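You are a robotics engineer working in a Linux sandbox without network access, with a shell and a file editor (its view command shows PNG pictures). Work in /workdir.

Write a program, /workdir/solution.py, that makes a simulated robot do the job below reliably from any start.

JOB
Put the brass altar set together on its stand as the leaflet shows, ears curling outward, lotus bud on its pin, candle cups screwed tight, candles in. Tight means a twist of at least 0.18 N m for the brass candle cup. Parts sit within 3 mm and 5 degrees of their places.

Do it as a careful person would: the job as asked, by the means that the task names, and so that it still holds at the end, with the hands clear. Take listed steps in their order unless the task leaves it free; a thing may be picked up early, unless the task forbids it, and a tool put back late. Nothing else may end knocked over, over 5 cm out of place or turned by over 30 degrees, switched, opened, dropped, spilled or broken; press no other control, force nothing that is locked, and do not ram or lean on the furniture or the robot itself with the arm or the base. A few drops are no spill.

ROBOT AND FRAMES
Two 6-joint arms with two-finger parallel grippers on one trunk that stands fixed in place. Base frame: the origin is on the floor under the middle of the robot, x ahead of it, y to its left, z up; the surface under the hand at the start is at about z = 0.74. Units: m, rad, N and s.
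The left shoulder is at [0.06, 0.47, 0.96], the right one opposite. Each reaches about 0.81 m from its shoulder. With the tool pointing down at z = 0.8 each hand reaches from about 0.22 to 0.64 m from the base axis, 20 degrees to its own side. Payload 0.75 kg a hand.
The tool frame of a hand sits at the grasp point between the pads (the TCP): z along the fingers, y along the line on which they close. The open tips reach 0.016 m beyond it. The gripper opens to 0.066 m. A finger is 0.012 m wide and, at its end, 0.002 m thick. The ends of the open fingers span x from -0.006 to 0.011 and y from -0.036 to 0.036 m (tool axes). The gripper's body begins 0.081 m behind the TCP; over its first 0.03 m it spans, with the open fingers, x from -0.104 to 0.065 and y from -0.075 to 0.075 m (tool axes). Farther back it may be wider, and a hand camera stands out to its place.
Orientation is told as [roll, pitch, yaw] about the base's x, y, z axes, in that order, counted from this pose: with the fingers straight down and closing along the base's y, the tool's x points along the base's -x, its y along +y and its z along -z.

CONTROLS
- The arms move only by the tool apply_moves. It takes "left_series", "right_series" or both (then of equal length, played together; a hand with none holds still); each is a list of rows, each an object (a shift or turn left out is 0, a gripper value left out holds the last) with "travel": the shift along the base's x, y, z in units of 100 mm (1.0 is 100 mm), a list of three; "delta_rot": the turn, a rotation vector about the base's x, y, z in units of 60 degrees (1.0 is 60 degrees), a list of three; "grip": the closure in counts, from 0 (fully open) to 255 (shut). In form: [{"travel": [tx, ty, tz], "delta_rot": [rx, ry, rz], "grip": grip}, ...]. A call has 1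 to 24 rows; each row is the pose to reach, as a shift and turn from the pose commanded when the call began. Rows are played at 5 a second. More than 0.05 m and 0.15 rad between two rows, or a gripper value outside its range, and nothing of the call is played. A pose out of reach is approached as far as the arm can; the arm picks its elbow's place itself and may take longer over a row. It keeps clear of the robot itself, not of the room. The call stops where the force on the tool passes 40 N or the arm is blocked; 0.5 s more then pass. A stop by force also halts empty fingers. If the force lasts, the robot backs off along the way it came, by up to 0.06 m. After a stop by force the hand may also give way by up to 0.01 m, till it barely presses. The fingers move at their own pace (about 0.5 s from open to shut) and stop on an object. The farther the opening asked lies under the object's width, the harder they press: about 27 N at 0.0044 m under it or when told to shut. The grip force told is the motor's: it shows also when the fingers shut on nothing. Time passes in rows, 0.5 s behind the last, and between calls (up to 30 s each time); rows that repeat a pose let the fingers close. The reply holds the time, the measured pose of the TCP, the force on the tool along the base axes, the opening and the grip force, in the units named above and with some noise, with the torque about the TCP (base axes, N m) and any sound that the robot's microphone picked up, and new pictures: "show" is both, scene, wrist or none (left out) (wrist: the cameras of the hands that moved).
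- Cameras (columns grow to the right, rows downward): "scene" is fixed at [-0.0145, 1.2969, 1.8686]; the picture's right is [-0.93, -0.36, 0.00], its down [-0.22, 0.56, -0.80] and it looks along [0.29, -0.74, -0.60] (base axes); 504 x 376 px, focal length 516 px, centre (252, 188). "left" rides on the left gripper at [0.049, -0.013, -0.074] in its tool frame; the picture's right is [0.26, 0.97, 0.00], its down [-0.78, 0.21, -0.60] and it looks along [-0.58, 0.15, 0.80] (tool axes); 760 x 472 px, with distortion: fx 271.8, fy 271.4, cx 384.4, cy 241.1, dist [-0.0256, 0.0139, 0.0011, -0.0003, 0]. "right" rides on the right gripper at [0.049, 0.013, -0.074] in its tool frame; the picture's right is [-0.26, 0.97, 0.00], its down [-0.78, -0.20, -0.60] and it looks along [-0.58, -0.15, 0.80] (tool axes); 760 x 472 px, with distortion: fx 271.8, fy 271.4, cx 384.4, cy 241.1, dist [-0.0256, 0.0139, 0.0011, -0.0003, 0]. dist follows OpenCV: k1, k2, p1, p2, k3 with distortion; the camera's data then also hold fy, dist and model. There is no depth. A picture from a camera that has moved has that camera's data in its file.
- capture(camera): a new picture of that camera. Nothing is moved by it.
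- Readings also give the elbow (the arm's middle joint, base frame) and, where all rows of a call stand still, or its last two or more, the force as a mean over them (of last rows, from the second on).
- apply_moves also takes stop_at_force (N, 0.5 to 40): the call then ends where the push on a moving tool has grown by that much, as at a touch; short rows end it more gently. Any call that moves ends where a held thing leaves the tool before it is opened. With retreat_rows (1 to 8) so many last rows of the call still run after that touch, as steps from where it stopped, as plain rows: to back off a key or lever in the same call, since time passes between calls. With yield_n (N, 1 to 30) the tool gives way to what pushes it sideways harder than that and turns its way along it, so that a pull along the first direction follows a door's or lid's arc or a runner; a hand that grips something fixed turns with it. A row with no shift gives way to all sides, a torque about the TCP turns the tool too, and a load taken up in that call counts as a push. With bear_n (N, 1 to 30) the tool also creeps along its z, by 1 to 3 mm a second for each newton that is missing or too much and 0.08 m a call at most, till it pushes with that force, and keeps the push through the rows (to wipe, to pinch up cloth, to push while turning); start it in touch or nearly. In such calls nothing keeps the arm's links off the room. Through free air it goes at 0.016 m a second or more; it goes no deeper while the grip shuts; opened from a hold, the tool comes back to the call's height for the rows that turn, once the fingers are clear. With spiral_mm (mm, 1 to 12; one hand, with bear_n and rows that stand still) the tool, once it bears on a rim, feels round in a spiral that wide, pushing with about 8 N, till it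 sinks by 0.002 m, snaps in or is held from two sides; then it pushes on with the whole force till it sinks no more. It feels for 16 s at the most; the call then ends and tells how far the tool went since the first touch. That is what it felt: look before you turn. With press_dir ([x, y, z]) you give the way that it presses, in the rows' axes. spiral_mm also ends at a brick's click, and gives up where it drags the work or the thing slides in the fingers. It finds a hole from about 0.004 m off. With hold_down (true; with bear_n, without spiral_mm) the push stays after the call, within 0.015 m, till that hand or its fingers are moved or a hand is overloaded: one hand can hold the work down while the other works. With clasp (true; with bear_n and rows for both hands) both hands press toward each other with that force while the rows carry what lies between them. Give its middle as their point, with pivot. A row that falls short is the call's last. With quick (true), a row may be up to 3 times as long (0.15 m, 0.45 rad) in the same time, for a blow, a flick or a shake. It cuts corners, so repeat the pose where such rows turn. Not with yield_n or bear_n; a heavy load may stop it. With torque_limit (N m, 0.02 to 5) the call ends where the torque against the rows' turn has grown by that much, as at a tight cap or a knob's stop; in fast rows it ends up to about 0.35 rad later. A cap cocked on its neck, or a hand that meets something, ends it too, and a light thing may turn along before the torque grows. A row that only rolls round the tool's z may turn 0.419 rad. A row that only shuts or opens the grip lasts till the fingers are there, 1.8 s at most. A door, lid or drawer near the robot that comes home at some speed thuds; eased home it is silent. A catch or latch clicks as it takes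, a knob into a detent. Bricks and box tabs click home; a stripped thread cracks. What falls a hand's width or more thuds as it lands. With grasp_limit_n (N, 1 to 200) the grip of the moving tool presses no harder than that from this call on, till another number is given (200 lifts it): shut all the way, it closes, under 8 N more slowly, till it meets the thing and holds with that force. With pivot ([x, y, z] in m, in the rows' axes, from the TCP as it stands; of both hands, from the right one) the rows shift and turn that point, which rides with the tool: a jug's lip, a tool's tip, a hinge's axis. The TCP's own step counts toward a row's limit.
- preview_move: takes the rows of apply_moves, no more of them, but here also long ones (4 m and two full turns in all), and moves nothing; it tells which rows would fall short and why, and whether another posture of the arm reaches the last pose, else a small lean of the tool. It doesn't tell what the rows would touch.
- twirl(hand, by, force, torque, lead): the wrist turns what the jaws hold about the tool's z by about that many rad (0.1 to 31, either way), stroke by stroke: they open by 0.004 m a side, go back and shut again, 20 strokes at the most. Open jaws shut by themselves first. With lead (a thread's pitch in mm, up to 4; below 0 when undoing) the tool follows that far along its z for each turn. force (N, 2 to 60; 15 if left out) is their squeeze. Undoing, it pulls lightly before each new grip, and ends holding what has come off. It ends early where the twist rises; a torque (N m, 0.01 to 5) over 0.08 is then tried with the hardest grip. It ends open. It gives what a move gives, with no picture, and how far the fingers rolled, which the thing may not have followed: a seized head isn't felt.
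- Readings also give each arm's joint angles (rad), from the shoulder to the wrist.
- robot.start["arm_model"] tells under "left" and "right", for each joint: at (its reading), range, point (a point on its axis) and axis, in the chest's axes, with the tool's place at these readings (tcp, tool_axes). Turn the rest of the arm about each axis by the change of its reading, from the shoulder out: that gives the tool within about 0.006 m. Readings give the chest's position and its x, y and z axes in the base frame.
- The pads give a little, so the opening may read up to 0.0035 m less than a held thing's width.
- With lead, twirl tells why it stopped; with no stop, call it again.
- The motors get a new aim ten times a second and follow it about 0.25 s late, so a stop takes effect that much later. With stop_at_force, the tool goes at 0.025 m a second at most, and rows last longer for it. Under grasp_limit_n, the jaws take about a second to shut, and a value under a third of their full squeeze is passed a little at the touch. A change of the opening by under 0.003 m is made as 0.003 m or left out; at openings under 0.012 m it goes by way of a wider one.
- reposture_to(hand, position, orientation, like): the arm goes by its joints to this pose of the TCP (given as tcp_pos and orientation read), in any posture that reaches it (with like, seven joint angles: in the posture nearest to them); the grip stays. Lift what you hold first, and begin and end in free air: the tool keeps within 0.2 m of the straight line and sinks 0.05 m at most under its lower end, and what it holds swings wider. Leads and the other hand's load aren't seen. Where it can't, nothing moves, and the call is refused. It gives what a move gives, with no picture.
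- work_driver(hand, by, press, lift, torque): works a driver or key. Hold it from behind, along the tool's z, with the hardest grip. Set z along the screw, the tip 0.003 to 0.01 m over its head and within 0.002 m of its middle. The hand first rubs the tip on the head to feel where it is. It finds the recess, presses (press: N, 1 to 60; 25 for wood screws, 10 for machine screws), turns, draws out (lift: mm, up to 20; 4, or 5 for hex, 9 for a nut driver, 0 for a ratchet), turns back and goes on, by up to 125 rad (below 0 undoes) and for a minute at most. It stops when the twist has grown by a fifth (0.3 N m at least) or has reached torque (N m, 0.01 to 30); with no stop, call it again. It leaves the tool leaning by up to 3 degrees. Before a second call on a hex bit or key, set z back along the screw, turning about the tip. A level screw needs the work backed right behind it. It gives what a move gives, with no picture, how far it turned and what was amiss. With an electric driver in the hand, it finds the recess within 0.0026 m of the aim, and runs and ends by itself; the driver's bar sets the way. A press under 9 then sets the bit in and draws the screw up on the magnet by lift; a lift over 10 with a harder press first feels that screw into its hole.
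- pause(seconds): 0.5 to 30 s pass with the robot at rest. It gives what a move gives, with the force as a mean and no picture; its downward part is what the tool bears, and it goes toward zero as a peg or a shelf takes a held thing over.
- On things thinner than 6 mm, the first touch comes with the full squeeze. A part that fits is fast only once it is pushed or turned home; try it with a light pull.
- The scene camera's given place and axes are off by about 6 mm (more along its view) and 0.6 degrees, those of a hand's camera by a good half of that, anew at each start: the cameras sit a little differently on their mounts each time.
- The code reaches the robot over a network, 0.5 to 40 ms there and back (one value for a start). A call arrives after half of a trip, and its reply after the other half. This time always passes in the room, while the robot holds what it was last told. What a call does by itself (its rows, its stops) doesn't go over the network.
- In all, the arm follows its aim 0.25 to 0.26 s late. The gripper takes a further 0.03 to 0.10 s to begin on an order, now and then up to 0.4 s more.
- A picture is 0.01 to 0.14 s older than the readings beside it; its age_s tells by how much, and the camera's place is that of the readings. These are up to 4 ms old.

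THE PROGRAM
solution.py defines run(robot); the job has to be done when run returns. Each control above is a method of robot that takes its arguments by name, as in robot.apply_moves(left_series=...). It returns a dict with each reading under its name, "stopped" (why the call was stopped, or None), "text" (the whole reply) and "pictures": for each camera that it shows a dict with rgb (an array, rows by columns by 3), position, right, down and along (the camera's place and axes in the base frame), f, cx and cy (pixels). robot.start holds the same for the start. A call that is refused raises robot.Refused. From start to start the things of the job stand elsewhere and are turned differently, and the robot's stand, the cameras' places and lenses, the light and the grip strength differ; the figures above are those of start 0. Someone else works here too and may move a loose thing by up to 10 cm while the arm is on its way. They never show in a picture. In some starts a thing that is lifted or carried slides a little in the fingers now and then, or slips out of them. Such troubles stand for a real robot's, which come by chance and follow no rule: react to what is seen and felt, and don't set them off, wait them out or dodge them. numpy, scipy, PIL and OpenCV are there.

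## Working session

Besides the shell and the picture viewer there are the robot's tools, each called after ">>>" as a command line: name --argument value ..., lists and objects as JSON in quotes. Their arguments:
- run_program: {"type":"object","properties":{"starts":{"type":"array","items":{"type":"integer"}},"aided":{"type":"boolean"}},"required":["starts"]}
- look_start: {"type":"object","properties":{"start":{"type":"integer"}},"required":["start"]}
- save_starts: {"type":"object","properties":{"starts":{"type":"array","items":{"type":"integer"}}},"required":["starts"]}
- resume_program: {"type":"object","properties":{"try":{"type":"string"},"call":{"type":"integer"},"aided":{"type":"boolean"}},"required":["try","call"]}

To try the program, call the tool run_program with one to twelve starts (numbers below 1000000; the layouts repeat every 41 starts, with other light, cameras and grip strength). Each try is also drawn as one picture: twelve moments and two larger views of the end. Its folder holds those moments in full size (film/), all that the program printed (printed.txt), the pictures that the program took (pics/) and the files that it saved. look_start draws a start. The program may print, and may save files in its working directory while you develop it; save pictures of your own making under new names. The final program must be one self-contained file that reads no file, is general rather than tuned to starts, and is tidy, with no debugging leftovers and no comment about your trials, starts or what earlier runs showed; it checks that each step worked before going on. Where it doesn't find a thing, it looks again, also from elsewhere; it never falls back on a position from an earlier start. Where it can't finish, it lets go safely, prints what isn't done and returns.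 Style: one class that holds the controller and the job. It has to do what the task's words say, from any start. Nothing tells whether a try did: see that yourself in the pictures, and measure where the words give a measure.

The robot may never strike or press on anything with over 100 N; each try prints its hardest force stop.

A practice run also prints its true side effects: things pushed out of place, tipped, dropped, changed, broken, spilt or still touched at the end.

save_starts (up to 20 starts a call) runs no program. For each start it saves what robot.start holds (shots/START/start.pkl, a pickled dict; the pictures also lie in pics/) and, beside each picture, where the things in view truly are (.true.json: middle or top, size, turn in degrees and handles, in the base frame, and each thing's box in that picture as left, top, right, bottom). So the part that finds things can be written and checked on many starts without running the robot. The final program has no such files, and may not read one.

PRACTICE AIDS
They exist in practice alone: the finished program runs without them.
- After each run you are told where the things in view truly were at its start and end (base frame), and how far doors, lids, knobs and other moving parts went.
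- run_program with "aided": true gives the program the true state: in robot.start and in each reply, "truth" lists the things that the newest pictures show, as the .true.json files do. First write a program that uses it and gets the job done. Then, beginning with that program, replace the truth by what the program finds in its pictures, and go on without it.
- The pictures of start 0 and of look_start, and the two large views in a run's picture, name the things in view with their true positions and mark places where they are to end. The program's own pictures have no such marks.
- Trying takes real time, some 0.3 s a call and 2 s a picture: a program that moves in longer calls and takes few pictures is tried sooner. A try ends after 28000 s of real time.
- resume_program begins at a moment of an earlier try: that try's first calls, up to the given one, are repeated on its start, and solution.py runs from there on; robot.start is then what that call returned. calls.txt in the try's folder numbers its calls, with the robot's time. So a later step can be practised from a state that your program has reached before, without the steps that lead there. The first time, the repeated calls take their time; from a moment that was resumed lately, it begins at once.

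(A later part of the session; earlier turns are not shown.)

```bash
cd /workdir && cat src/e_estimate.py src/f_find.py
```

```text
# ---------------------------------------------------------------- the job

def place_of(member):
    """The pose in the base frame of a member whose own pose is told in its parent's frame."""
    return member.local if member.parent is None else place_of(member.parent) @ member.local


def doubt(across, up=0.1, lean=0.1, yaw=0.1):
    """Standard deviations of a pose, from mm and degrees."""
    return np.array([across * MM, across * MM, up * MM, lean * DEG, lean * DEG, yaw * DEG])


class AltarJob:
    """Keeps a joint estimate of the arms' errors and the parts' poses, and assembles the set with it."""

    def __init__(self, robot):
        self.robot, self.shapes, self.reply = robot, make_shapes(), robot.start
        self.grasps = {kind: make_grasps(kind) for kind in ORDER}
        self.members, self.things, self.spread = [], [], np.zeros((0, 0))
        self.arms = [self.enrol_arm(side) for side in ('left', 'right')]
        self.read(robot.start)

    # ------------------------------------------------------------ the estimate

    def enrol(self, doubts, **fields):
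        first = len(self.spread)
        self.spread = block_diag(self.spread, np.diag(doubts ** 2))
        self.members.append(Record(slot=slice(first, len(self.spread)), **fields))
        return self.members[-1]

    def enrol_arm(self, side):
        start = self.robot.start
        arm = self.enrol(ARM_DOUBT, kind='arm', parent=None, errors=np.zeros(len(ARM_DOUBT)), held=None,
                         lags=LAGS, lag_spread=LAG_DOUBT[:, None] ** 2 * np.eye(2), **vars(make_arm(side, start)))
        arm.q, pose = read_arm(arm, start)
        arm.camera = self.enrol(doubt(3, 3, 0.25, 0.25), kind='camera', parent=arm,
                                local=inv(pose) @ camera_pose(start['pictures'][side]))
        return arm

    def enrol_thing(self, kind, pose, doubts):
        self.things.append(self.enrol(doubts, kind=kind, shape=self.shapes[kind], parent=None, local=pose, done=False))
        return self.things[-1]

    def restate(self, thing, pose, doubts, parent=None):
        """Forgets what was known of a thing's pose; the doubts are told in its parent's axes."""
        thing.parent, thing.local = parent, pose if parent is None else inv(place_of(parent)) @ pose
        self.spread[thing.slot], self.spread[:, thing.slot] = 0, 0
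        self.spread[thing.slot, thing.slot] = np.diag(doubts ** 2)

    def locate(self, arm, q):
        """Takes new joint readings; the part of the arm's error that no model explains fades with the distance."""
        kept = np.exp(-norm(q - arm.q))
        slack = np.arange(len(self.spread))[arm.slot][SLACK]
        self.spread[slack] *= kept
        self.spread[:, slack] *= kept
        self.spread[slack, slack] += (1 - kept ** 2) * ARM_DOUBT[SLACK] ** 2
        arm.errors[SLACK] *= kept
        arm.q, arm.local = q, true_pose(arm, q)
        changed = np.array([true_pose(arm, q, errors) for errors in arm.errors + 1e-5 * np.eye(len(arm.errors))])
        arm.slopes = gap(changed, arm.local).T / 1e-5

    def motion(self, member, point):
        """The step of a member about a point, in base axes, for a unit step of each unknown."""
        slopes = np.zeros((6, len(self.spread)))
        while member is not None:
            pose = place_of(member)
            own = member.slopes if member.kind == 'arm' else np.kron(np.eye(2), (pose @ inv(member.local))[:3, :3])
            slopes[:, member.slot], member = lever(point - pose[:3, 3]) @ own, member.parent
        return slopes

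    def correct(self, link, spread, step, information):
        """Kalman update with a fitted step of the six combinations of unknowns in `link`."""
        gain = self.spread @ link.T
        change = gain @ np.linalg.solve(spread, step)
        self.spread -= gain @ np.linalg.solve(np.eye(6) + information @ spread, information) @ gain.T
        for member in self.members:
            if member.kind == 'arm':
                member.errors += change[member.slot]
                member.local = true_pose(member, member.q)
            else:
                member.local = nudged(member.local, change[member.slot])

    def take_view(self, arm):
        """The arm's newest picture, without the fingers' part of it."""
        view = make_view(self.reply['pictures'][arm.side])
        view.arm, view.q, view.opening = arm, arm.q, arm.opening
        self.mask_fingers(view)
        return view

    def mask_fingers(self, view):
        view.pose = place_of(view.arm.camera)
        covered = silhouette(view, [solid * MM for solid in finger_solids(view.opening)], view.arm.local)
        view.free = cv2.erode(1 - covered, np.ones((7, 7)), borderValue=0).astype(np.float32)

    def scenery(self, without=()):
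        return [(thing.shape, place_of(thing)) for thing in self.things if thing not in without]

    def observe(self, view, thing, least=0.35):
        """Fits one thing in a view and, if enough of its edges show, corrects the estimate."""
        camera, pose = view.arm.camera, place_of(thing)
        view.pose = place_of(camera)
        link = self.motion(thing, pose[:3, 3]) - self.motion(camera, pose[:3, 3])
        distance = norm(pose[:3, 3] - view.pose[:3, 3])
        error = np.repeat([0.1 * MM + distance / 1000, 0.2 * MM / thing.shape.radius], 3)
        spread = link @ self.spread @ link.T + np.diag(error ** 2)
        found = fit(view, thing.shape, pose, spread, self.scenery([thing]))
        found.taken = found.support > least and found.surprise < 6
        if found.taken:
            self.correct(link, spread, found.step, found.information)
            view.pose = place_of(camera)
        return found

    def calibrate_camera(self, arm, views):
        """Finds the camera's place on the hand from the open fingers, which stand still in its pictures."""
        still = np.percentile([view.rgb for view in views], 80, axis=0)
        view = make_view(dict(self.robot.start['pictures'][arm.side], rgb=still))
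        view.foreground = np.clip((110 - still[..., 1]) / 60, 0, 1).astype(np.float32)
        fingers = make_shape(finger_solids(views[0].opening)[:4], rim_only=True)
        view.arm = arm
        return self.observe(view, self.enrol(doubt(0.1), kind='fingers', shape=fingers, parent=arm, local=frame()))

    # ------------------------------------------------------------ finding things

    def revisit(self, view):
        self.locate(view.arm, view.q)
        view.pose = place_of(view.arm.camera)

    def spot_stand(self, view):
        """The best pose for the stand's board in one view, by foreground on it and table round it, and its score."""
        x, y, yaw = lattice((0.24, 0.02), (0.36, 0.02), (90 * DEG, 10 * DEG)).T
        poses = upright(x + 0.52, y, TABLE, yaw + np.pi / 2)
        inside = np.c_[lattice((168, 42), (48, 48)), np.full(27, 24)] * MM
        around = np.linspace(oblong(208, 88, 12), np.roll(oblong(208, 88, 12), 1, 0), 8, endpoint=False) * MM
        signed = (view.foreground - 0.5) * view.free
        score = (sample(signed, project(view, carry(poses, inside))).mean(1)
                 - sample(signed, project(view, carry(poses, around.reshape(-1, 3)))).mean(1))
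        return score.max(), poses[score.argmax()]

    def find_stand(self, views):
        """Finds the stand and, from how it shows in all views, the errors of both arms."""
        spots = []
        for view in views:
            self.revisit(view)
            self.mask_fingers(view)
            spots.append(self.spot_stand(view))
        order = np.argsort([-score for score, _ in spots])
        self.stand = self.enrol_thing('stand', spots[order[0]][1], doubt(30, yaw=6))
        for i in order:
            self.revisit(views[i])
            self.observe(views[i], self.stand)

    def explain(self, views, things):
        """Takes the things' silhouettes out of what is still to be explained in the views."""
        for view, thing in itertools.product(views, things):
            view.unexplained = view.unexplained * (1 - cv2.dilate(silhouette(view, thing.shape.solids, place_of(thing)), None))

    def candidates(self, views, kind, rests, count):
        """The likeliest poses of a kind of part among its ways to rest on the table, each with its score."""
        shape, maps, peaks, found = self.shapes[kind], {}, [], []
        for rest in rests:
            corners = carry(rest, shape.corners)
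            level = round(corners[(norm(corners[:, :2], axis=1) + 0.02 * corners[:, 2]).argmax(), 2], 2)
            if level not in maps:
                maps[level] = occupancy(views, level)
            answer = cv2.filter2D(maps[level], -1, footprint(shape, rest[:3, :3]))
            top = (answer == cv2.dilate(answer, np.ones((13, 13)))) & (answer > 0.12)
            peaks += [(value, shifted(rest, point)) for value, point in zip(answer[top], GROUND[top])]
        for _, pose in sorted(peaks, key=lambda peak: -peak[0])[:count]:
            near, others = clearest(views, pose[:3, 3]), self.scenery()
            for size in (2.5, 1):
                x, y, yaw = lattice(*[(3 * size * MM, size * MM)] * 2, (3.2 * size * DEG * (len(rests) > 1), 1.6 * size * DEG)).T
                poses = nudged(pose, np.c_[x, y, np.zeros((len(x), 3)), yaw])
                scores = match(near, shape, poses, others)[0]
                pose = poses[scores.argmax()]
            bonus = 0.3 * (bore_shows(near, shape, pose) - 0.5) if kind in THREADED and pose[2, 2] > 0.9 else 0
            found.append(Record(kind=kind, pose=pose, score=scores.max() + bonus))
        return found

    def pick_out(self, views, kinds, found):
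        """Shares the candidates' places out among the wanted kinds; None for one that doesn't show."""
        places = []
        for entry in sorted(found, key=lambda entry: -entry.score):
            middle = carry(entry.pose, self.shapes[entry.kind].middle[None])[0, :2]
            place = next((place for place in places if norm(place['middle'] - middle) < 0.022), None)
            if place is None:
                places.append({'middle': middle, entry.kind: entry})
            else:
                place.setdefault(entry.kind, entry)
        scores = np.array([[place[kind].score if kind in place else 0 for place in places] + [0.4] * len(kinds)
                           for kind in kinds])
        return [places[j][kinds[i]] if j < len(places) else None for i, j in zip(*linear_sum_assignment(-scores))]

    def stock_holder(self, views):
        """Turns the holder's model so that its candles fit, and adds them and any ear that stands in it."""
        holder, near = self.holder, clearest(views, self.holder.local[:3, 3], 9)

        def score(kind, pose):
            x, y = lattice(*[(3 * MM, MM)] * 2).T
            return match(near, self.shapes[kind], shifted(pose, np.c_[x, y, 0 * x]), self.scenery(), (edginess,))[0].max()

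        holes = [upright(x * MM, 0, CANDLE_SEAT * MM) for x in CANDLE_HOLES]
        holder.local = max([holder.local, holder.local @ upright(0, 0, 0, np.pi)],
                           key=lambda pose: sum(score('candle', pose @ hole) for hole in holes))
        stock = [('candle', holder.local @ hole) for hole in holes]
        for x in SLOTS:
            poses = [holder.local @ upright(x * MM, 0, HOLDER_TOP * MM, yaw) for yaw in (0, np.pi)]
            scores = [score('ear', pose) for pose in poses]
            if max(scores) > 0.4:
                stock.append(('ear', poses[np.argmax(scores)]))
        for kind, pose in stock:
            self.restate(self.enrol_thing(kind, pose, doubt(1)), pose, doubt(0.7, 0.3, 1.5, 2), holder)

    def find_parts(self, views):
        """Finds the parts that are still missing, the large ones first; tells which don't show."""
        for view in views:
            self.revisit(view)
            view.unexplained = view.free
        self.explain(views, self.things)
        for group in (['holder'], ['pot', 'lid'], ['bud'] + 2 * [*THREADED, 'cup'], ['ear'] * 2):
            kinds, known = list(group), len(self.things)
            for thing in self.things:
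                if thing.kind in kinds:
                    kinds.remove(thing.kind)
            found = [entry for kind in dict.fromkeys(kinds) for entry in self.candidates(views, kind, rests(kind), 14)]
            for entry in filter(None, self.pick_out(views, kinds, found) if kinds else []):
                thing = self.enrol_thing(entry.kind, entry.pose, doubt(3, yaw=3))
                thing.score = entry.score
                if entry.kind == 'holder':
                    self.holder = thing
                    self.stock_holder(views)
            self.explain(views, self.things[known:])

    def refine(self, views):
        for view in views:
            self.revisit(view)
            for thing in sorted(self.things, key=lambda thing: -thing.shape.radius):
                self.observe(view, thing)

    def map_table(self, views):
        """Notes the table's top, and the leaflet behind the stand and the robot's own front as obstacles."""
        filled = occupancy(views, TABLE)
        labels, stats = cv2.connectedComponentsWithStats((filled < 0.04).astype(np.uint8))[1:3]
        rim = ConvexHull(GROUND[labels == 1 + stats[1:, cv2.CC_STAT_AREA].argmax()][:, :2]).equations
        spots = GROUND[::4, ::4].reshape(-1, 3)
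        self.table = spots[(spots[:, :2] @ rim[:, :2].T + rim[:, 2]).max(1) < -0.045]
        x, y = self.stand.local[:2, 3]
        behind = np.median(filled[:, abs(GROUND[0, :, 1] - y) < 0.18], axis=1) * (GROUND[:, 0, 0] > x + 0.09)
        foot = np.append(GROUND[behind > 0.1, 0, 0], GROUND[-1, 0, 0])[0]
        leaflet = make_shape([block([(50, 240, z), (50, 240, z + 50)], 40 + z / 4) for z in range(0, 300, 50)])
        trunk = make_shape([block([(170, 650, 0), (170, 650, 90)])]
                           + [lathe([(95, 0), (95, 260)], *arm.shoulder[:2] / MM) for arm in self.arms])
        self.fixtures = [(leaflet, upright(foot, y, TABLE)), (trunk, upright(0, 0, TABLE))]
```

```bash
cd /workdir && cat src/g_plan.py src/h_motion.py src/i_work.py
```

```text
    # ------------------------------------------------------------ planning

    def obstacles(self, without=()):
        return self.scenery(without) + self.fixtures

    def path_costs(self, arm, paths, openings, obstacles):
        """Costs of straight paths (paths, waypoints) of the tool."""
        key = joints_for(arm, paths[:, paths.shape[1] // 2])
        q = joints_for(arm, paths, key[:, None])
        costs = strain(arm, q)
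        fit = costs < UNFIT
        if fit.any():
            centres, radii = arm_spheres(arm, q[fit], np.broadcast_to(openings, q.shape[:2])[fit])
            gaps = clearances(centres, radii, obstacles, 0.015).min(-1)
            blocked = (gaps < 0.5 * MM).any(0) | ((centres[..., 2] - radii).min((1, 2)) < TABLE)
            costs[fit] = np.where(blocked, UNFIT, costs[fit] + 2 * ((1 - gaps / 0.015) ** 3).sum(0))
        return costs

    def handlings(self, arm, thing, pose, rise, grasps=None):
        """For each grasp, the least cost of taking or leaving the thing at a pose, and the tool's path for it."""
        grasps = grasps or self.grasps[thing.kind]
        tools = pose @ grasps.turns[:, None] @ grasps.poses
        aways = [-tools[..., :3, 2]] + [pose[:3, 2]] * (thing.kind != 'ear')
        paths = np.concatenate([handling_path(tools, away, rise) for away in aways])
        widths = np.tile(grasps.widths, len(paths))[:, None]
        costs = self.path_costs(arm, paths.reshape(-1, 6, 4, 4), np.where(np.arange(6) < 3, open_for(widths), widths),
                                self.obstacles([thing])).reshape(paths.shape[:2])
        costs[len(tools):] += 0.3
        return costs.min(0), paths[costs.argmin(0), np.arange(costs.shape[1])]

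    def seats(self, kind):
        """The places that parts of a kind go to, each on its parent, with the depth to which a part goes in."""
        def mounted(kind):
            return [thing for thing in self.things if thing.kind == kind and thing.done]

        if kind in STACK:
            places = [(self.stand, side * ROD_SPAN, STACK[kind], ROD_TOP - STACK[kind]) for side in (-1, 1)]
        elif kind == 'pot':
            places = [(self.stand, 0, POT_SEAT, PLATE_TOP - POT_SEAT)]
        elif kind == 'ear':
            places = [(pot, side * SOCKET_SPAN, SOCKET_TOP, EAR_PEG) for pot in mounted('pot') for side in (-1, 1)]
        elif kind == 'lid':
            places = [(pot, 0, POT_TOP - LID_RIM, LID_RIM) for pot in mounted('pot')]
        elif kind == 'bud':
            places = [(lid, 0, KNOB_TOP, PIN_TOP - KNOB_TOP) for lid in mounted('lid')]
        else:
            places = [(cup, 0, CUP_TOP - CUP_DEPTH, CUP_DEPTH) for cup in mounted('cup')]
        seats = [Record(parent=parent, local=upright(x * MM, 0, z * MM, np.pi * (x < 0)), depth=depth * MM)
                 for parent, x, z, depth in places]
        return [seat for seat in seats
                if all(norm(gap(place_of(thing), place_of(seat))[:3]) > 0.02 for thing in mounted(kind))]

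    def best_move(self, thing, takes, seat):
        """The cheapest way to bring a thing to a seat in one grasp, given each arm's ways to take it."""
        moves = [Record(cost=UNFIT)]
        for arm, (costs, paths) in takes:
            if costs.min() < UNFIT:
                leave = self.handlings(arm, thing, place_of(seat), seat.depth + HOVER)[0]
                total = costs + leave + self.grasps[thing.kind].dislikes
                i = total.argmin()
                moves.append(Record(cost=total[i], thing=thing, arm=arm, grasp=i, path=paths[i], seat=seat))
        return min(moves, key=lambda move: move.cost)

    def takes(self, thing, pose=None):
        pose = place_of(thing) if pose is None else pose
        return [(arm, self.handlings(arm, thing, pose, LIFT)) for arm in self.arms]

    def free_spots(self, thing):
        """Places on the table with room for the thing, the roomiest and best within reach of both arms first."""
        spots = self.table[(self.table[:, 0] < 0.66) & (abs(self.table[:, 1]) < 0.4)]
        width = norm(thing.shape.corners[:, :2], axis=1).max() if thing.kind != 'ear' else 0.04
        room = clearances(spots[:, None] + (TABLE + 0.015) * UP, np.array([width]), self.obstacles([thing]), 0.05).min(0)
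        reach = np.max([norm(spots[:, :2] - arm.shoulder[:2], axis=1) for arm in self.arms], 0)
        chosen = []
        for i in np.argsort(reach - 2 * room):
            if room[i] > 0.01 and all(norm(spots[i] - spot) > 0.04 for spot in chosen):
                chosen.append(spots[i])
        return chosen

    def best_relay(self, thing, takes, seat):
        """The cheapest way to set a thing down where it can be taken anew and brought to its seat."""
        best, pose = Record(cost=UNFIT), place_of(thing)
        rest = max(rests(thing.kind), key=lambda rest: rest[2, :3] @ pose[2, :3])
        leaves = [self.handlings(arm, thing, place_of(seat), seat.depth + HOVER)[0] + self.grasps[thing.kind].dislikes
                  for arm in self.arms]
        yaws = np.arange(0, 360 // len(self.grasps[thing.kind].turns), 30) * DEG
        for tried, spot in enumerate(self.free_spots(thing)[:40]):
            if best.cost < 3 + tried / 2:
                break
            for yaw in yaws:
                halt = Record(parent=None, local=upright(*spot, yaw) @ rest, depth=0.0)
                ways = self.takes(thing, halt.local)
                onward = min((costs + leave).min() for (_, (costs, _)), leave in zip(ways, leaves))
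                for (arm, (costs, paths)), (_, (there, _)) in zip(takes, ways):
                    total = costs + there + self.grasps[thing.kind].dislikes + onward
                    i = total.argmin()
                    if total[i] < best.cost:
                        best = Record(cost=total[i], thing=thing, arm=arm, grasp=i, path=paths[i], seat=halt)
        return best

    def next_move(self, kind):
        """Shares the loose parts of a kind out among their seats and tells the best move to make now."""
        parts, seats = [thing for thing in self.things if thing.kind == kind and not thing.done], self.seats(kind)
        takes = [self.takes(part) for part in parts]
        moves = [[self.best_move(part, ways, seat) for seat in seats] for part, ways in zip(parts, takes)]
        costs = np.array([[min(move.cost, 30) + 3 * norm(gap(place_of(part), place_of(seat))[:3])
                           for move, seat in zip(row, seats)] for row, part in zip(moves, parts)])
        pairs = sorted(zip(*linear_sum_assignment(costs)), key=lambda pair: costs[pair])
        for i, j in pairs + [(i, j) for i in range(len(parts)) for j in range(len(seats)) if (i, j) not in pairs]:
            move = moves[i][j]
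            if move.cost > RELAY_COST:
                relay = self.best_relay(parts[i], takes[i], seats[j])
                move = relay if relay.cost + RELAY_COST / 2 < move.cost else move
            if move.cost < UNFIT:
                return move
        raise RuntimeError(f'no way found to bring a {kind} to its place')

    def route(self, arm, goal):
        """Joint waypoints to `goal` that keep the hand, and what it holds, clear of everything."""
        def lifted(q, height):
            pose = true_pose(arm, q)
            via = joints_for(arm, shifted(pose, max(height - pose[2, 3], 0) * UP), q)
            via[2] = max(via[2], min(q[2], arm.crank + 25 * DEG))
            return np.clip(via, *(arm.limits + [[0.1], [-0.1]]))

        def room(points):
            q = np.vstack([np.linspace(a, b, int(abs(b - a).max() / (1.5 * DEG)) + 2) for a, b in zip(points, points[1:])])
            centres, radii = arm_spheres(arm, q, np.full(len(q), arm.opening))
            if arm.held:
                shape = arm.held.shape
                centres = np.concatenate([centres, carry(true_pose(arm, q) @ arm.held.local, shape.centres)], 1)
                radii = np.r_[radii, norm(shape.halves[:, 1:], axis=1) + shape.halves[:, 0] - shape.halves[:, 1]]
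            gaps = clearances(centres, radii, self.obstacles([arm.held]), 0.04).min(0)
            gaps = np.minimum(gaps, (centres[..., 2] - radii).min(1) - TABLE)
            tips = centres[:, 0]
            wanted = [gaps[i] - 2 * MM + 0.15 * norm(tips - tips[i], axis=1) for i in (0, -1)]
            return (gaps - np.minimum(np.minimum(*wanted), 0.035)).min()

        best = (-np.inf, [])
        for heights in sorted(itertools.product((0, 0.93, 1.0, 1.08), repeat=2), key=sum):
            points = [arm.q]
            for q in (lifted(arm.q, heights[0]), lifted(goal, heights[1]), goal):
                if abs(q - points[-1]).max() > 2 * DEG or q is goal:
                    points.append(q)
            best = max(best, (room(points), points[1:]), key=lambda entry: entry[0])
            if best[0] >= 0:
                break
        return best[1]

    # ------------------------------------------------------------ moving an arm

    def read(self, reply):
        self.reply = reply
        for arm in self.arms:
            arm.opening = reply[arm.side + '_opening']
            self.locate(arm, read_arm(arm, reply)[0])

    def play(self, arm, aims, grip=None, **options):
        """Sends joint aims as rows; tells whether they all ran."""
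        aims = np.reshape(aims, (-1, 6))
        stride = gap(forward(arm, aims), forward(arm, np.vstack([arm.aim, aims[:-1]])))
        counts = np.maximum(norm(stride[:, :3], axis=1) / 0.04, norm(stride[:, 3:], axis=1) / 0.12).astype(int) + 1
        aims = np.vstack([np.linspace(a, b, n + 1)[1:] for a, b, n in zip([arm.aim, *aims], aims, counts)])
        for part in np.array_split(aims, (len(aims) + 23) // 24):
            rows = [dict(travel=(step[:3] * 10).tolist(), delta_rot=(step[3:] / (60 * DEG)).tolist(),
                         **({} if grip is None else dict(grip=int(grip))))
                    for step in gap(forward(arm, part), forward(arm, arm.aim))]
            self.read(self.robot.apply_moves(**{arm.side + '_series': rows}, **options))
            arm.aim = arm.q if self.reply['stopped'] else part[-1]
            if self.reply['stopped'] or 'out of reach' in self.reply['text']:
                return False
        return True

    def lead(self, arm, path):
        """Aims that lie ahead of a joint path by each joint's friction and sag, and the joints' last senses."""
        sense = np.clip(np.diff(np.vstack([arm.q, path]), axis=0) * len(path) / (0.08 * DEG), -1, 1)
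        return np.clip(path + arm.lags[:, 0] + sense * arm.lags[:, 1], *arm.limits), sense[-1]

    def learn_lags(self, arm, miss, sense, moved):
        """Kalman update of each joint's sag and friction from how far it fell short of its goal."""
        arm.lag_spread += LAG_DOUBT[:, None] ** 2 * np.diag([1, 0.3]) * (0.02 + min(moved, 1))
        rows = np.c_[np.ones(6), sense]
        gain = (arm.lag_spread * rows[:, None]).sum(2)
        total = (gain * rows).sum(1) + LAGS[:, 1] ** 2 * (0.05 + min(moved, 0.5) + 2 * (1 - abs(sense)))
        change = gain * (np.clip(miss, -DEG, DEG) / total)[:, None]
        arm.lags = np.clip(arm.lags + change, LAGS - 2.5 * LAG_DOUBT, LAGS + 2.5 * LAG_DOUBT)
        arm.lag_spread -= gain[:, :, None] * gain[:, None] / total[:, None, None]

    def swing(self, arm, q):
        """Goes to joint readings by the joints."""
        moved, ((aim,), sense) = norm(q - arm.q), self.lead(arm, q[None])
        pose, like = forward(arm, aim), np.zeros(7)
        like[arm.index] = aim * arm.sense
        self.read(self.robot.reposture_to(
            hand=arm.side, position=pose[:3, 3].tolist(), like=like.tolist(),
            orientation=Rotation.from_matrix(pose[:3, :3] @ pointing(0, 0).T).as_euler('xyz').tolist()))
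        arm.aim = arm.q if self.reply['stopped'] else aim
        if not self.reply['stopped']:
            self.learn_lags(arm, q - arm.q, sense, moved)

    def follow(self, arm, poses, free=True):
        """Leads the tool through true poses; where it is free of contact, the joints' lags are learnt."""
        path = joints_for(arm, poses, arm.q)
        moved, (aims, sense) = norm(path[-1] - arm.q), self.lead(arm, path)
        ran = self.play(arm, aims)
        if ran and free:
            self.learn_lags(arm, path[-1] - arm.q, sense, moved)
        return ran

    def glide(self, arm, goal, free=True):
        way = gap(goal, arm.local)
        count = int(max(norm(way[:3]) / 0.01, norm(way[3:]) / 0.08)) + 1
        return self.follow(arm, nudged(arm.local, np.linspace(0, way, count + 1)[1:]), free)

    def settle(self, arm, goal):
        for _ in range(3):
            self.glide(arm, goal)
            if norm(gap(goal, arm.local)[:3]) < 1.2 * MM:
                break

    def travel(self, arm, goal):
        """Goes to joint readings round everything, in swings short enough to stay near the straight line."""
        for q in self.route(arm, goal):
            for via in np.linspace(arm.q, q, int(abs(q - arm.q).max() / (50 * DEG)) + 2)[1:]:
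                self.swing(arm, via)

    def make_way(self, arm):
        for other in self.arms:
            if other is not arm and abs(other.q - PARK).max() > 5 * DEG:
                self.travel(other, PARK)

    def grip(self, arm, opening, squeeze=200):
        self.play(arm, [arm.aim] * 2, grip=255 * (1 - opening / 0.066), grasp_limit_n=squeeze)
        arm.lag_spread[:, 0, 0] += (LAG_DOUBT[:, 0] / 2) ** 2

    # ------------------------------------------------------------ looking

    def snap(self, arm):
        self.play(arm, arm.aim, show='wrist')
        return self.take_view(arm)

    def loosen(self, thing, doubts):
        self.spread[thing.slot, thing.slot] += np.diag(doubts ** 2)

    def look(self, arm, target):
        """Corrects the estimate with a new picture; tells whether the target is where it was thought to be."""
        view = self.snap(arm)
        for thing in sorted(self.things, key=lambda thing: (thing is target, -thing.shape.radius)):
            if thing is target or norm(place_of(thing)[:3, 3] - view.pose[:3, 3]) < 0.4:
                found = self.observe(view, thing)
        return found.taken

    def survey(self):
        """Tours the table with each hand's camera and finds the stand and the parts."""
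        views = [self.take_view(arm) for arm in self.arms]
        self.swing(self.arms[1], PARK)
        for arm in self.arms:
            side = np.sign(arm.shoulder[1])
            for x, y, z, tilt, heading, roll in TOUR:
                axes = pointing(tilt * DEG, -side * heading * DEG, -side * roll * DEG)
                self.swing(arm, inverse(arm, frame((x, side * y, z), axes)))
                views.append(self.snap(arm))
            self.swing(arm, PARK)
        for arm in self.arms:
            self.calibrate_camera(arm, [view for view in views if view.arm is arm])
        self.find_stand(views)
        self.find_parts(views)
        self.refine(views)
        self.map_table(views)
        self.read(self.reply)

    # ------------------------------------------------------------ taking and leaving parts

    def pick(self, move):
        arm, thing, grasps = move.arm, move.thing, self.grasps[move.thing.kind]
        width, path = grasps.widths[move.grasp], inv(place_of(thing)) @ move.path
        self.make_way(arm)
        self.travel(arm, joints_for(arm, move.path[0], joints_for(arm, move.path[2])))
        self.grip(arm, open_for(width))
        for waypoint in path[:2]:
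            self.glide(arm, place_of(thing) @ waypoint)
            self.loosen(thing, doubt(1.5, 0, 0, 0 if thing.kind in TURNED else 2))
            if not self.look(arm, thing):
                raise RuntimeError(f'a {thing.kind} is not where it was')
        self.glide(arm, place_of(thing) @ shifted(path[2], 0.3 * gap(path[1], path[2])[:3]))
        self.settle(arm, place_of(thing) @ path[2])
        self.grip(arm, 0, grasps.squeezes[move.grasp])
        if arm.opening < 0.4 * width:
            raise RuntimeError(f'the fingers missed a {thing.kind}')
        hold = inv(arm.local) @ place_of(thing)
        hold[1, 3] -= (hold @ path[2])[1, 3]
        self.restate(thing, arm.local @ hold, IN_HAND, arm)
        arm.held, start = thing, arm.local
        for share in (0.4, 1):
            self.glide(arm, shifted(start, share * LIFT * UP), free=share == 1)
        self.check_hold(arm)

    def check_hold(self, arm):
        self.loosen(arm.held, IN_HAND / 2)
        if not self.look(arm, arm.held):
            raise RuntimeError(f'a {arm.held.kind} has slipped')

    def lower(self, arm, goal, height, depth):
        """Lowers the held part from a height over its seat until it meets something; tells the height left."""
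        while True:
            near = height > depth - 6 * MM or height < 14 * MM
            height -= 3 * MM if near else 8 * MM
            self.glide(arm, goal(height), free=False)
            left = arm.local[2, 3] - goal(0)[2, 3]
            if left - height > 3 * MM or height < -8 * MM:
                return left

    def put(self, move):
        arm, thing, seat = move.arm, move.thing, move.seat
        held = Record(poses=inv(thing.local)[None], widths=np.array([arm.opening]), turns=self.grasps[thing.kind].turns)
        (cost,), (path,) = self.handlings(arm, thing, place_of(seat), seat.depth + HOVER, held)
        if cost >= UNFIT:
            raise RuntimeError(f'a {thing.kind} sits badly in the fingers')
        rest, away = inv(place_of(seat)) @ path[2] @ thing.local, gap(path[0], path[2])[:3]
        self.travel(arm, joints_for(arm, path[5], joints_for(arm, path[2])))
        self.check_hold(arm)
        for offset in SEARCH:
            def goal(height):
                return shifted(place_of(seat) @ rest, [*offset, height]) @ inv(thing.local)

            self.glide(arm, goal(seat.depth + 9 * MM))
            self.check_hold(arm)
            self.settle(arm, goal(seat.depth + 3 * MM))
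            if self.lower(arm, goal, seat.depth + 3 * MM, seat.depth) < 3 * MM:
                break
        else:
            raise RuntimeError(f'a {thing.kind} does not go in')
        self.glide(arm, arm.local, free=False)
        self.let_go(arm, seat.parent, away)
        thing.done = seat.parent is not None

    def let_go(self, arm, parent, away):
        thing, start = arm.held, arm.local
        self.restate(thing, place_of(thing), doubt(1.5, 2, 3, 0.1 if thing.kind in TURNED else 3), parent)
        self.grip(arm, open_for(arm.opening))
        arm.held = None
        for share in (0.45, 1):
            self.glide(arm, shifted(start, share * away))
        return self.look(arm, thing)
```

```bash
cd /workdir && cat dev/overlay.py dev/e5.py dev/lk.py dev/t22.py dev/t23.py dev/lib.py
```

```text
import pickle,time,os,traceback
np.set_printoptions(suppress=True,precision=1,linewidth=200)
K6=np.array([1e3]*3+[57.3]*3)
class Logged:
    def __init__(s,robot,first=0):
        s.r=robot; s.start=robot.start; s.Refused=robot.Refused; s.log=[]; s.n=first-1; s.note('start',{},robot.start)
    def note(s,name,kw,o):
        s.n+=1; o['n']=s.n
        d={k:v for k,v in o.items() if k!='pictures'}; d['pictures']={h:{k:v for k,v in p.items() if k!='rgb'} for h,p in o.get('pictures',{}).items()}
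        s.log.append((name,kw,d))
        if o.get('stopped') or 'out of reach' in o.get('text',''): print('   !! #%d'%s.n,o.get('stopped'),[l for l in o['text'].split('\n') if 'reach' in l])
        for l in o.get('text','').split('\n'):
            if 'sound' in l.lower() or 'heard' in l.lower(): print('   ~~ #%d'%s.n,l)
    def __getattr__(s,name):
        def f(**kw):
            try: o=getattr(s.r,name)(**kw)
            except s.Refused as e: s.n+=1; print('   !! refused',e); raise
            s.note(name,kw,o); return o
        return f
    def save(s): pickle.dump(s.log,open('log.pkl','wb'))
def state_of(job):
    d={k:v for k,v in vars(job).items() if k not in('robot','shapes','grasps','reply','views')}
    return d
class Dev(AltarJob):
    verbose=True
    def checkpoint(s,tag=''):
        n=s.robot.n; os.makedirs('ck',exist_ok=True); import gzip
        pickle.dump(state_of(s),gzip.open('ck/%d.pkl'%n,'wb',1)); print('CK #%d t=%.0f'%(n,s.reply['t']),tag)
    def truth_near(s,thing):
        c=carry(place_of(thing),thing.shape.middle[None])[0]
        T=[t for t in s.reply.get('truth',[]) if thing.kind in t['name'] and not(thing.kind=='candle' and 'cup' in t['name'])]
        if not T: return ''
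        t=min(T,key=lambda t:norm(t['centre']-c)); return 'true %s z%s tilt %s yaw %s'%(np.array(t['centre'][:2])*1e3,np.array(t.get('foot_top_z',0))*1e3-740,t.get('tilt'),t.get('yaw'))
    def observe(s,view,thing,*a,**k):
        before=thing.local; f=AltarJob.observe(s,view,thing,*a,**k); s.seen.append((thing,f,before)); return f
    def snap(s,arm):
        s.seen=[]; v=AltarJob.snap(s,arm); s.last=v; return v
    def look(s,arm,target,*a,**k):
        r=AltarJob.look(s,arm,target,*a,**k); T=place_of(target)
        s.looks.append(Record(n=s.robot.n,side=arm.side,pose=s.last.pose,tool=arm.local,opening=arm.opening,things=[(t.kind,place_of(t)) for t in s.things],target=s.things.index(target) if target in s.things else -1))
        f=[f for t,f,b in s.seen if t is target][-1]; st=[f for t,f,b in s.seen if t is s.stand]
        bad=' '.join('%s:%.2f'%(t.kind,f.support) for t,f,b in s.seen if f.count>30 and not f.taken and t is not target)
        print('  look #%d %s sup %.2f n%d sur %.1f step %s | stand %s | at %s lean %.1f'%(s.robot.n,target.kind,f.support,f.count,f.surprise,f.step*K6,'%.2f %.1f'%(st[0].support,st[0].surprise) if st else '',(T[:3,3]-TABLE*UP)*1e3,np.degrees(np.arccos(min(1,T[2,2])))),s.truth_near(target),('bad '+bad) if bad else '')
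        return r
    def glide(s,arm,goal,*a,**k):
        r=AltarJob.glide(s,arm,goal,*a,**k)
        if s.verbose: print('    glide #%d z %.1f err %s F %s'%(s.robot.n,goal[2,3]*1e3-740,gap(arm.local,goal)*K6,np.array(s.reply[arm.side+'_contact_force'])),'lags',*['%.2f/%.2f'%tuple(x) for x in np.degrees(arm.lags[1:3])])
        return r
    def swing(s,arm,q):
        q0=arm.q
        try: AltarJob.swing(s,arm,q)
        except s.robot.Refused: print('   from',np.degrees(q0),'to',np.degrees(q)); raise
        if s.verbose: print('    swing #%d %s q %s miss %s'%(s.robot.n,arm.side,np.degrees(q).round().astype(int),np.degrees(q-arm.q)))
    def grip(s,arm,*a,**k):
        AltarJob.grip(s,arm,*a,**k); print('    grip #%d open %.1f force %.1f'%(s.robot.n,arm.opening*1e3,s.reply[arm.side+'_finger_force']))
    def pick(s,m):
        T=m.path[2]; print('PICK %s %s at %s cost %.1f tilt %.0f head %.0f -> %s %s'%(m.thing.kind,m.arm.side,place_of(m.thing)[:2,3]*1e3,m.cost,np.degrees(np.arccos(-T[2,2])),np.degrees(np.arctan2(T[1,2],T[0,2])),'relay' if m.seat.parent is None else 'seat',place_of(m.seat)[:2,3]*1e3))
        return AltarJob.pick(s,m)
def begin(robot,resume=None):
    if resume:
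        import gzip
        tag,n=resume; job=Dev.__new__(Dev); vars(job).update(pickle.load(gzip.open('/workdir/runs/%s/ck/%d.pkl'%(tag,n))))
        job.robot=Logged(robot,n); job.shapes=make_shapes(); job.grasps={k:make_grasps(k) for k in ORDER}; job.seen=[]; job.looks=[]
        for t in job.things: t.shape=job.shapes[t.kind]
        job.read(robot.start)
    else:
        Dev.seen=[]; job=Dev(Logged(robot)); job.looks=[]; job.seen=[]
    return job
_state_of=state_of
def state_of(job): return {k:v for k,v in _state_of(job).items() if k not in('seen','looks','last')}
def finish(job):
    job.robot.save(); pickle.dump(job.looks,open('looks.pkl','wb'))
def run(robot):
    job=begin(robot)
    try:
        job.survey()
        for kind in ORDER[:4]:
            while job.seats(kind):
                job.checkpoint(kind); m=job.next_move(kind); job.pick(m); job.put(m)
        job.checkpoint('end')
    except Exception: traceback.print_exc(file=__import__('sys').stdout)
    finish(job)
"""lk.py TAG [k=zoom] [r=half size px] [c=cols] [raw] n1 n2 ...: crops of looks with the model drawn"""
from lib import *
def looks(tag): return {l.n:l for l in pickle.load(open(run_dir(tag)+'/looks.pkl','rb'))}
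def view_of(L,l):
    o=with_rgb([o for n,kw,o in L if o['n']==l.n][0]); v=make_view(o['pictures'][l.side]); v.pose=l.pose; return v
if __name__=='__main__':
    tag=sys.argv[1]; opt=dict(k=3,r=70,c=3); opt.update({a.split('=')[0]:float(a.split('=')[1]) for a in sys.argv[2:] if '=' in a}); ns=[int(a) for a in sys.argv[2:] if a.isdigit()]
    L=load_log(tag); K=looks(tag); S=make_shapes(); ims=[]
    for n in ns:
        l=K[n]; v=view_of(L,l); kind,T=l.things[l.target]; u,w=project(v,carry(T,S[kind].middle[None])+opt.get('dz',0)*MM*UP)[0]; r=opt['r']
        roi=(u-r,w-r,u+r,w+r) if r else None
        if 'raw' in sys.argv or 'both' in sys.argv: ims.append(label(draw(v,[],opt['k'],roi,flip=False),n))
        if 'raw' not in sys.argv: ims.append(label(draw(v,[(S[k],T) for k,T in l.things],opt['k'],roi,flip=False),n))
    save(ims,int(opt['c']))
from lib import *
def describe(m):
    T=m.path[2]; return '%s%s%s c%.1f t%.0f'%(m.thing.kind[:3],m.arm.side[0].upper(),'>(%.2f %.2f)'%tuple(m.seat.local[:2,3]) if m.seat.parent is None else '',m.cost,np.degrees(np.arccos(-T[2,2])))
def dry(job):
    out=[]
    for kind in ORDER:
        for _ in range(6):
            if not job.seats(kind): break
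            try: m=job.next_move(kind)
            except RuntimeError as e:
                out.append('FAIL '+kind); m=Record(thing=[t for t in job.things if t.kind==kind and not t.done][0],seat=job.seats(kind)[0])
            else: out.append(describe(m))
            job.restate(m.thing,place_of(m.seat),doubt(1),m.seat.parent); m.thing.done=m.seat.parent is not None
    return out
if __name__=='__main__':
  for tag in TAGS[int(sys.argv[1])::2]:
    job,views,truth=pickle.load(open(f'/tmp/{tag}b.pkl','rb')); t=time.time(); job.grasps={k:make_grasps(k) for k in ORDER}; job.map_table(views)
    print(tag,job.stand.local[:2,3],job.fixtures[0][1][0,3]-job.stand.local[0,3],job.table[:,0].min()); print('  ',' | '.join(dry(job)),round(time.time()-t),flush=True)
from lib import *
def why(job,arm,thing,pose,rise):
    g=job.grasps[thing.kind]; tools=pose@g.turns[:,None]@g.poses; widths=np.tile(g.widths,len(tools))[:,None]
    paths=handling_path(tools.reshape(-1,4,4),rise); op=np.where(np.arange(6)<3,open_for(widths),widths)
    key=joints_for(arm,paths[:,3]); q=joints_for(arm,paths,key[:,None])
    bend=np.degrees(q[...,2]-arm.crank); pitch=np.degrees(abs(q[...,4])); margin=np.degrees(np.minimum(q-arm.limits[0],arm.limits[1]-q).min(-1))
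    c,r=arm_spheres(arm,q,op); things=[t for t in job.things if t is not thing]; names=[t.kind for t in things]+['leaflet','trunk']
    gaps=clearances(c,r,job.obstacles([thing]),.015).min(-1)
    return Record(bend=bend.min(1),pitch=pitch.min(1),margin=margin.min(1),gaps=gaps,names=names,low=(c[...,2]-r).min((1,2))-TABLE,tools=tools.reshape(-1,4,4),q=q,ng=len(g.poses))
def report(w,n=8,sel=None):
    good=np.minimum.reduce([(w.bend-16)/3,(w.pitch-12)/3,(w.margin-6)/3,w.gaps.min(0)*1e3-.5,w.low*1e3])
    good=np.where(w.bend<1,-99,good)
    for i in np.argsort(-good)[:n]:
        T=w.tools[i]; print('     g%d tilt %.0f head %.0f bend %.0f pitch %.0f margin %.0f gap %.1f %s low %.1f'%(i%w.ng,np.degrees(np.arccos(-T[2,2])),np.degrees(np.arctan2(T[1,2],T[0,2])),w.bend[i],w.pitch[i],w.margin[i],w.gaps[:,i].min()*1e3,w.names[w.gaps[:,i].argmin()],w.low[i]*1e3))
def load(n):
    job,views,truth=pickle.load(open(f'/tmp/012_start{n}b.pkl','rb')); job.grasps={k:make_grasps(k) for k in ORDER}; job.map_table(views); return job
if __name__=='__main__':
  for n,kind,xy in [(0,'vase',(.646,-.092)),(22,'vase',(.69,-.09)),(1,'neck',(.588,-.033)),(22,'neck',(.683,-.18)),(36,'pan',(.692,.24)),(10,'bud',(.684,-.173))]:
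    job=load(n); t=min([t for t in job.things if t.kind==kind],key=lambda t:norm(t.local[:2,3]-xy)); print(n,kind,t.local[:3,3],'stand',job.stand.local[:2,3],'leaflet',job.fixtures[0][1][0,3])
    for a in job.arms:
        print('  ',a.side,a.shoulder,a.upper,a.fore,a.hand); report(why(job,a,t,place_of(t),LIFT),4)
import pickle,time,glob,sys,os
from mont import mont
def load_src():
    return ''.join(open(f).read() for f in sorted(glob.glob('/workdir/src/[a-z]_*.py')))
open('/tmp/built.py','w').write(load_src())
exec(compile(load_src(),'/tmp/built.py','exec'))
np.set_printoptions(suppress=True,precision=2,linewidth=190)
def run_dir(tag): return '/workdir/runs/'+tag
def load_log(tag):
    d=run_dir(tag); L=pickle.load(open(d+'/log.pkl','rb'))
    F={h:iter(sorted(glob.glob(f'{d}/pics/*_{h}.png'),key=lambda f:int(os.path.basename(f).split('_')[0]))) for h in('left','right','scene')}
    for name,kw,o in L:
        for h,p in o['pictures'].items(): p['file']=next(F[h],None)
    return L
def with_rgb(o):
    for p in o['pictures'].values():
        if 'rgb' not in p: p['rgb']=cv2.imread(p['file'])[:,:,::-1].copy()
    return o
def draw(view,items,k=1,roi=None,img=None,flip=True):
    im=cv2.resize((view.rgb if img is None else img)[:,:,::-1].copy(),None,fx=k,fy=k,interpolation=cv2.INTER_CUBIC)
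    for i,(S,T,*c) in enumerate(items):
        o=outline(view,S,T,[x[:2] for x in items[:i]+items[i+1:]],spacing=3/k**.5)
        for u,v in (o.spots+.5)*k-.5: cv2.circle(im,(int(round(u)),int(round(v))),0 if k<3 else 1,c[0] if c else (255,0,255),-1)
    if roi is not None:
        x0,y0,x1,y1=[int(a*k) for a in roi]; P=2000; im=cv2.copyMakeBorder(im,P,P,P,P,cv2.BORDER_CONSTANT)[y0+P:y1+P,x0+P:x1+P]
    return np.ascontiguousarray(im[::-1,::-1] if flip else im)
def label(im,t): cv2.putText(im,str(t),(4,16),0,.55,(0,255,255),2); return im
def save(ims,nc,name='a'): cv2.imwrite(f'/workdir/dev/v/{name}.png',mont(list(ims),nc))
class Fake:
    def __init__(s,start): s.start=start
def survey_views(tag):
    L=load_log(tag); job=AltarJob(Fake(with_rgb(L[0][2]))); views=[]; truth={}
    for n,kw,o in L:
        job.read(with_rgb(o))
        for a in job.arms:
            if a.side in o['pictures']: views.append(job.take_view(a))
        for t in o.get('truth',[]): truth[tuple(t['centre'])]=t
    return job,views,list(truth.values())
TAGS=['012_start%d'%i for i in(0,1,2,4,8,10,22,36)]
NM=dict(bell='bell',vase='vase',pan='pan',neck='neck',cup='cup',bud='bud',pot='pot',lid='lid',ear='ear',candle='altar candle')
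def middle(t):
    c=carry(place_of(t),t.shape.corners); return (c.min(0)+c.max(0))/2 if t.kind!='ear' else carry(place_of(t),t.shape.middle[None])[0]
def compare(job,truth):
    P=[]
    for t in truth:
        k=[k for k,v in NM.items() if v in t['name']]
        c=[x for x in job.things if k and x.kind==k[0]]
        if k: 
            if not c: print('   MISSING',t); continue
            x=min(c,key=lambda x:norm(middle(x)-t['centre'])); P.append((k[0],middle(x)[:2],np.array(t['centre'][:2])))
    A=np.array([p[1] for p in P]); B=np.array([p[2] for p in P]); ok=np.array([p[0]!='ear' for p in P])&(norm(A-B,axis=1)<.02)
    a,b=A[ok].mean(0),B[ok].mean(0); u,v=A[ok]-a,B[ok]-b; th=np.arctan2((u[:,0]*v[:,1]-u[:,1]*v[:,0]).sum(),(u*v).sum()); sc=(norm(v)/norm(u))
    e=((A-a)@euler('Z',th)[:2,:2].T*sc+b-B)*1e3
    print('   shift',(a-b)*1e3,'turn %.2f scale %.4f'%(np.degrees(th),sc),' '.join('%s%.1f'%(p[0][:2],x) for p,x in zip(P,norm(e,axis=1))))
```

```bash
cd /workdir && ls; ls runs | tail -12; ls runs/014_start1 | head -30; ls runs/014_start1/ck; tail -c 5000 runs/014_start1/printed.txt
```

```text
build.sh
dev
pics
runs
shots
solution.py
src
start0
012_start1
012_start10
012_start2
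012_start22
012_start36
012_start4
012_start8
013_start1
014_start1
015_start1
016_start1
017_start1
calls.txt
ck
film
film.png
log.pkl
looks.pkl
pics
printed.txt
solution.py
164.pkl
258.pkl
312.pkl
35.pkl
361.pkl
403.pkl
496.pkl
538.pkl
99.pkl
2 -4.  -0.9] lags -1.27/1.01 -0.46/0.54
    grip #493 open 38.7 force 0.1
    glide #494 z 161.0 err [ 1.7  0.4 -2.6 -0.1  0.1 -0.1] F [ 4.7  5.3 -3.1] lags -1.69/1.02 -0.02/0.55
    glide #495 z 176.9 err [-0.5 -0.8  0.2  0.3  0.1 -0.1] F [ 5.6  5.3 -2.8] lags -1.56/1.02 -0.37/0.54
  look #496 neck sup 0.54 n157 sur 1.3 step [ 0.2 -1.9 -0.6 -1.3 -0.2 -0. ] | stand 0.47 0.5 | at [478.4  90.3 127.3] lean 1.0 true [481.  95.] z[126. 150.] tilt 0 yaw -20.0 
CK #496 t=500 neck
PICK neck right at [584.4 -40.4] cost 2.3 tilt 30 head 29 -> seat [ 473.8 -180.7]
    swing #497 right q [ 43  35  72  67  35 -85] miss [-0.   0.4  0.1  0.2  0.  -0.3]
    swing #498 right q [ 43  40  68  41  35 -50] miss [-0.2 -0.1 -0.1 -0.2 -0.1  0.1]
    swing #499 right q [ 43  46  64  15  35 -17] miss [-0.  -0.  -0.1 -0.6  0.   0.4]
    swing #500 right q [ 43  52  60 -11  35  17] miss [-0.1 -0.   0.2  0.  -0.2 -0.2]
    swing #501 right q [ 43  52  60 -11  35  17] miss [-0.1 -0.1  0.2  0.1 -0.2 -0. ]
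    grip #502 open 38.7 force 0.1
    glide #503 z 68.6 err [-0.2  0.1 -0.  -0.   0.  -0. ] F [ 0.1 -0.2 -2.9] lags -1.46/1.02 -0.19/0.59
  look #504 neck sup 0.59 n178 sur 0.8 step [ 0.7 -0.5 -0.1  0.2 -0.2  0.2] | stand 0.68 2.0 | at [585.1 -40.9  -0. ] lean 0.0 true [588. -33.] z[ 0. 24.] tilt 0 yaw -19.0 
    glide #505 z 42.4 err [ 1.3 -1.8  0.6  0.1 -0.   0.2] F [-6.3 -5.3  1.3] lags -1.37/1.05 -0.34/0.60
  look #506 neck sup 0.58 n217 sur 0.4 step [-0.2 -0.1  0.1 -0.   0.1 -0.1] | stand 0.68 2.2 | at [584.9 -41.1  -0. ] lean 0.0 true [588. -33.] z[ 0. 24.] tilt 0 yaw -19.0 bad bud:0.34
    glide #507 z 27.4 err [ 0.9  1.2 -1.  -0.2  0.   0.2] F [-5.9 -5.8  2.5] lags -1.78/1.00 0.33/0.57
    glide #508 z 21.0 err [ 1.2  2.2  0.8  0.3 -0.4 -0.1] F [-5.5 -6.1  1.9] lags -2.00/0.98 0.81/0.56
    glide #509 z 21.0 err [-1.8 -1.4 -1.8 -0.   0.2 -0.2] F [ 5.4  5.5 -2.2] lags -1.79/0.86 0.26/0.26
    glide #510 z 21.0 err [-1.5 -1.4 -0.8 -0.1  0.1 -0.2] F [-5.8 -6.4  0.8] lags -1.57/0.93 -0.27/0.42
    grip #511 open 22.7 force 32.8
    glide #512 z 38.3 err [-1.5 -0.2 -3.  -0.1  0.  -0.2] F [ 6.7  7.1 -3.3] lags -1.57/0.93 -0.27/0.42
    glide #513 z 65.3 err [ 2.6  1.7  0.8  0.4 -0.5  0.1] F [ 7.5  6.3 -3. ] lags -1.90/0.95 0.36/0.40
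  look #514 neck sup 0.53 n201 sur 0.5 step [ 0.2 -0.2  0.7 -0.1 -0.3  0.1] | stand 0.68 0.7 | at [588.  -39.9  46.3] lean 0.8 true [591. -33.] z[45. 70.] tilt 1 yaw -19.0 
    swing #515 right q [43 55 36 -9 60 12] miss [-0.   0.5 -1.4 -0.3  0.4  0.2]
    swing #516 right q [ 42  35  68 -15  48  25] miss [ 0.1  0.1  0.1  0.4 -0.6 -0.2]
    swing #517 right q [ 42  15  98 -22  37  38] miss [-0.   0.5 -0.   0.2 -0.1  0. ]
    swing #518 right q [ 42  15  98 -22  37  38] miss [-0.   0.  -0.2 -0.4  0.4 -0. ]
  look #519 neck sup 0.40 n199 sur 0.6 step [ 0.1  0.   0.2  0.2 -1.1  0.1] | stand 0.66 0.9 | at [ 473.9 -178.8  180.4] lean 1.4 true [ 479. -174.] z[179. 204.] tilt 1 yaw -35.0 
    glide #520 z 189.6 err [-0.1 -0.3 -0.4 -0.1 -0.   0.2] F [-1.7 -1.4 -0.6] lags -1.17/0.93 -0.26/0.44
  look #521 neck sup 0.45 n198 sur 0.1 step [ 0.1  0.  -0.1 -0.1 -0.  -0.1] | stand 0.67 0.8 | at [ 473.7 -180.7  169.3] lean 0.3 true [ 479. -175.] z[168. 193.] tilt 1 yaw -35.0 
    glide #522 z 183.7 err [-0.2 -0.2 -0.6 -0.2  0.2  0.1] F [1.2 1.2 1.5] lags -1.24/0.93 -0.18/0.46
    glide #523 z 180.7 err [-0.1  0.3 -0.2 -0.2  0.2  0.1] F [0.4 0.5 2.3] lags -1.24/0.93 -0.18/0.46
    glide #524 z 177.7 err [ 0.3  0.6 -1.4 -0.2  0.1  0. ] F [ 0.7 -0.4  1.8] lags -1.24/0.93 -0.18/0.46
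    glide #525 z 174.7 err [-0.2  0.2 -0.6 -0.1 -0.   0.1] F [ 5.5  4.  -1.6] lags -1.24/0.93 -0.18/0.46
    glide #526 z 166.7 err [ 0.4 -0.5 -2.   0.2 -0.1 -0.1] F [0.7 1.  1.4] lags -1.24/0.93 -0.18/0.46
    glide #527 z 158.7 err [ 0.3  0.2 -0.7  0.1 -0.1 -0. ] F [1.  1.5 2.6] lags -1.24/0.93 -0.18/0.46
    glide #528 z 155.7 err [ 0.2 -0.  -0.3  0.2 -0.  -0.2] F [0.8 0.4 1.4] lags -1.24/0.93 -0.18/0.46
    glide #529 z 152.7 err [ 0.1 -0.   1.   0.2 -0.2 -0.4] F [1.9 1.8 2.3] lags -1.24/0.93 -0.18/0.46
    glide #530 z 149.7 err [ 0.2 -0.1  0.2  0.1 -0.  -0.2] F [1.2 1.8 1.1] lags -1.24/0.93 -0.18/0.46
    glide #531 z 146.7 err [ 0.3  0.   0.3  0.2 -0.1 -0.2] F [2.1 1.1 1.6] lags -1.24/0.93 -0.18/0.46
    glide #532 z 143.7 err [ 0.8 -0.1  2.3  0.2 -0.4 -0.2] F [0.1 0.6 5.7] lags -1.24/0.93 -0.18/0.46
    glide #533 z 140.7 err [ 1.4  0.4  5.2  0.3 -0.7 -0.1] F [-2.6 -1.3  9.8] lags -1.24/0.93 -0.18/0.46
    glide #534 z 145.8 err [-0.1 -0.2  0.4  0.   0.1  0.1] F [-1.   0.1  2.9] lags -1.24/0.93 -0.18/0.46
    grip #535 open 38.7 force 0.0
    glide #536 z 167.7 err [-0.3  1.3  2.3 -0.  -0.  -0.2] F [ 3.9  2.6 -1.8] lags -1.18/0.92 0.12/0.46
    glide #537 z 193.9 err [-0.8 -1.7  0.   0.3 -0.4  0.1] F [ 3.9  2.8 -1. ] lags -0.85/0.90 -0.49/0.45
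  look #538 neck sup 0.48 n157 sur 1.1 step [-0.6  0.   0.9 -0.1 -3.   0. ] | stand 0.64 1.0 | at [ 474.8 -180.3  127.5] lean 3.5 true [ 480. -175.] z[126. 150.] tilt 0 yaw -35.0 
CK #538 t=541 end
```

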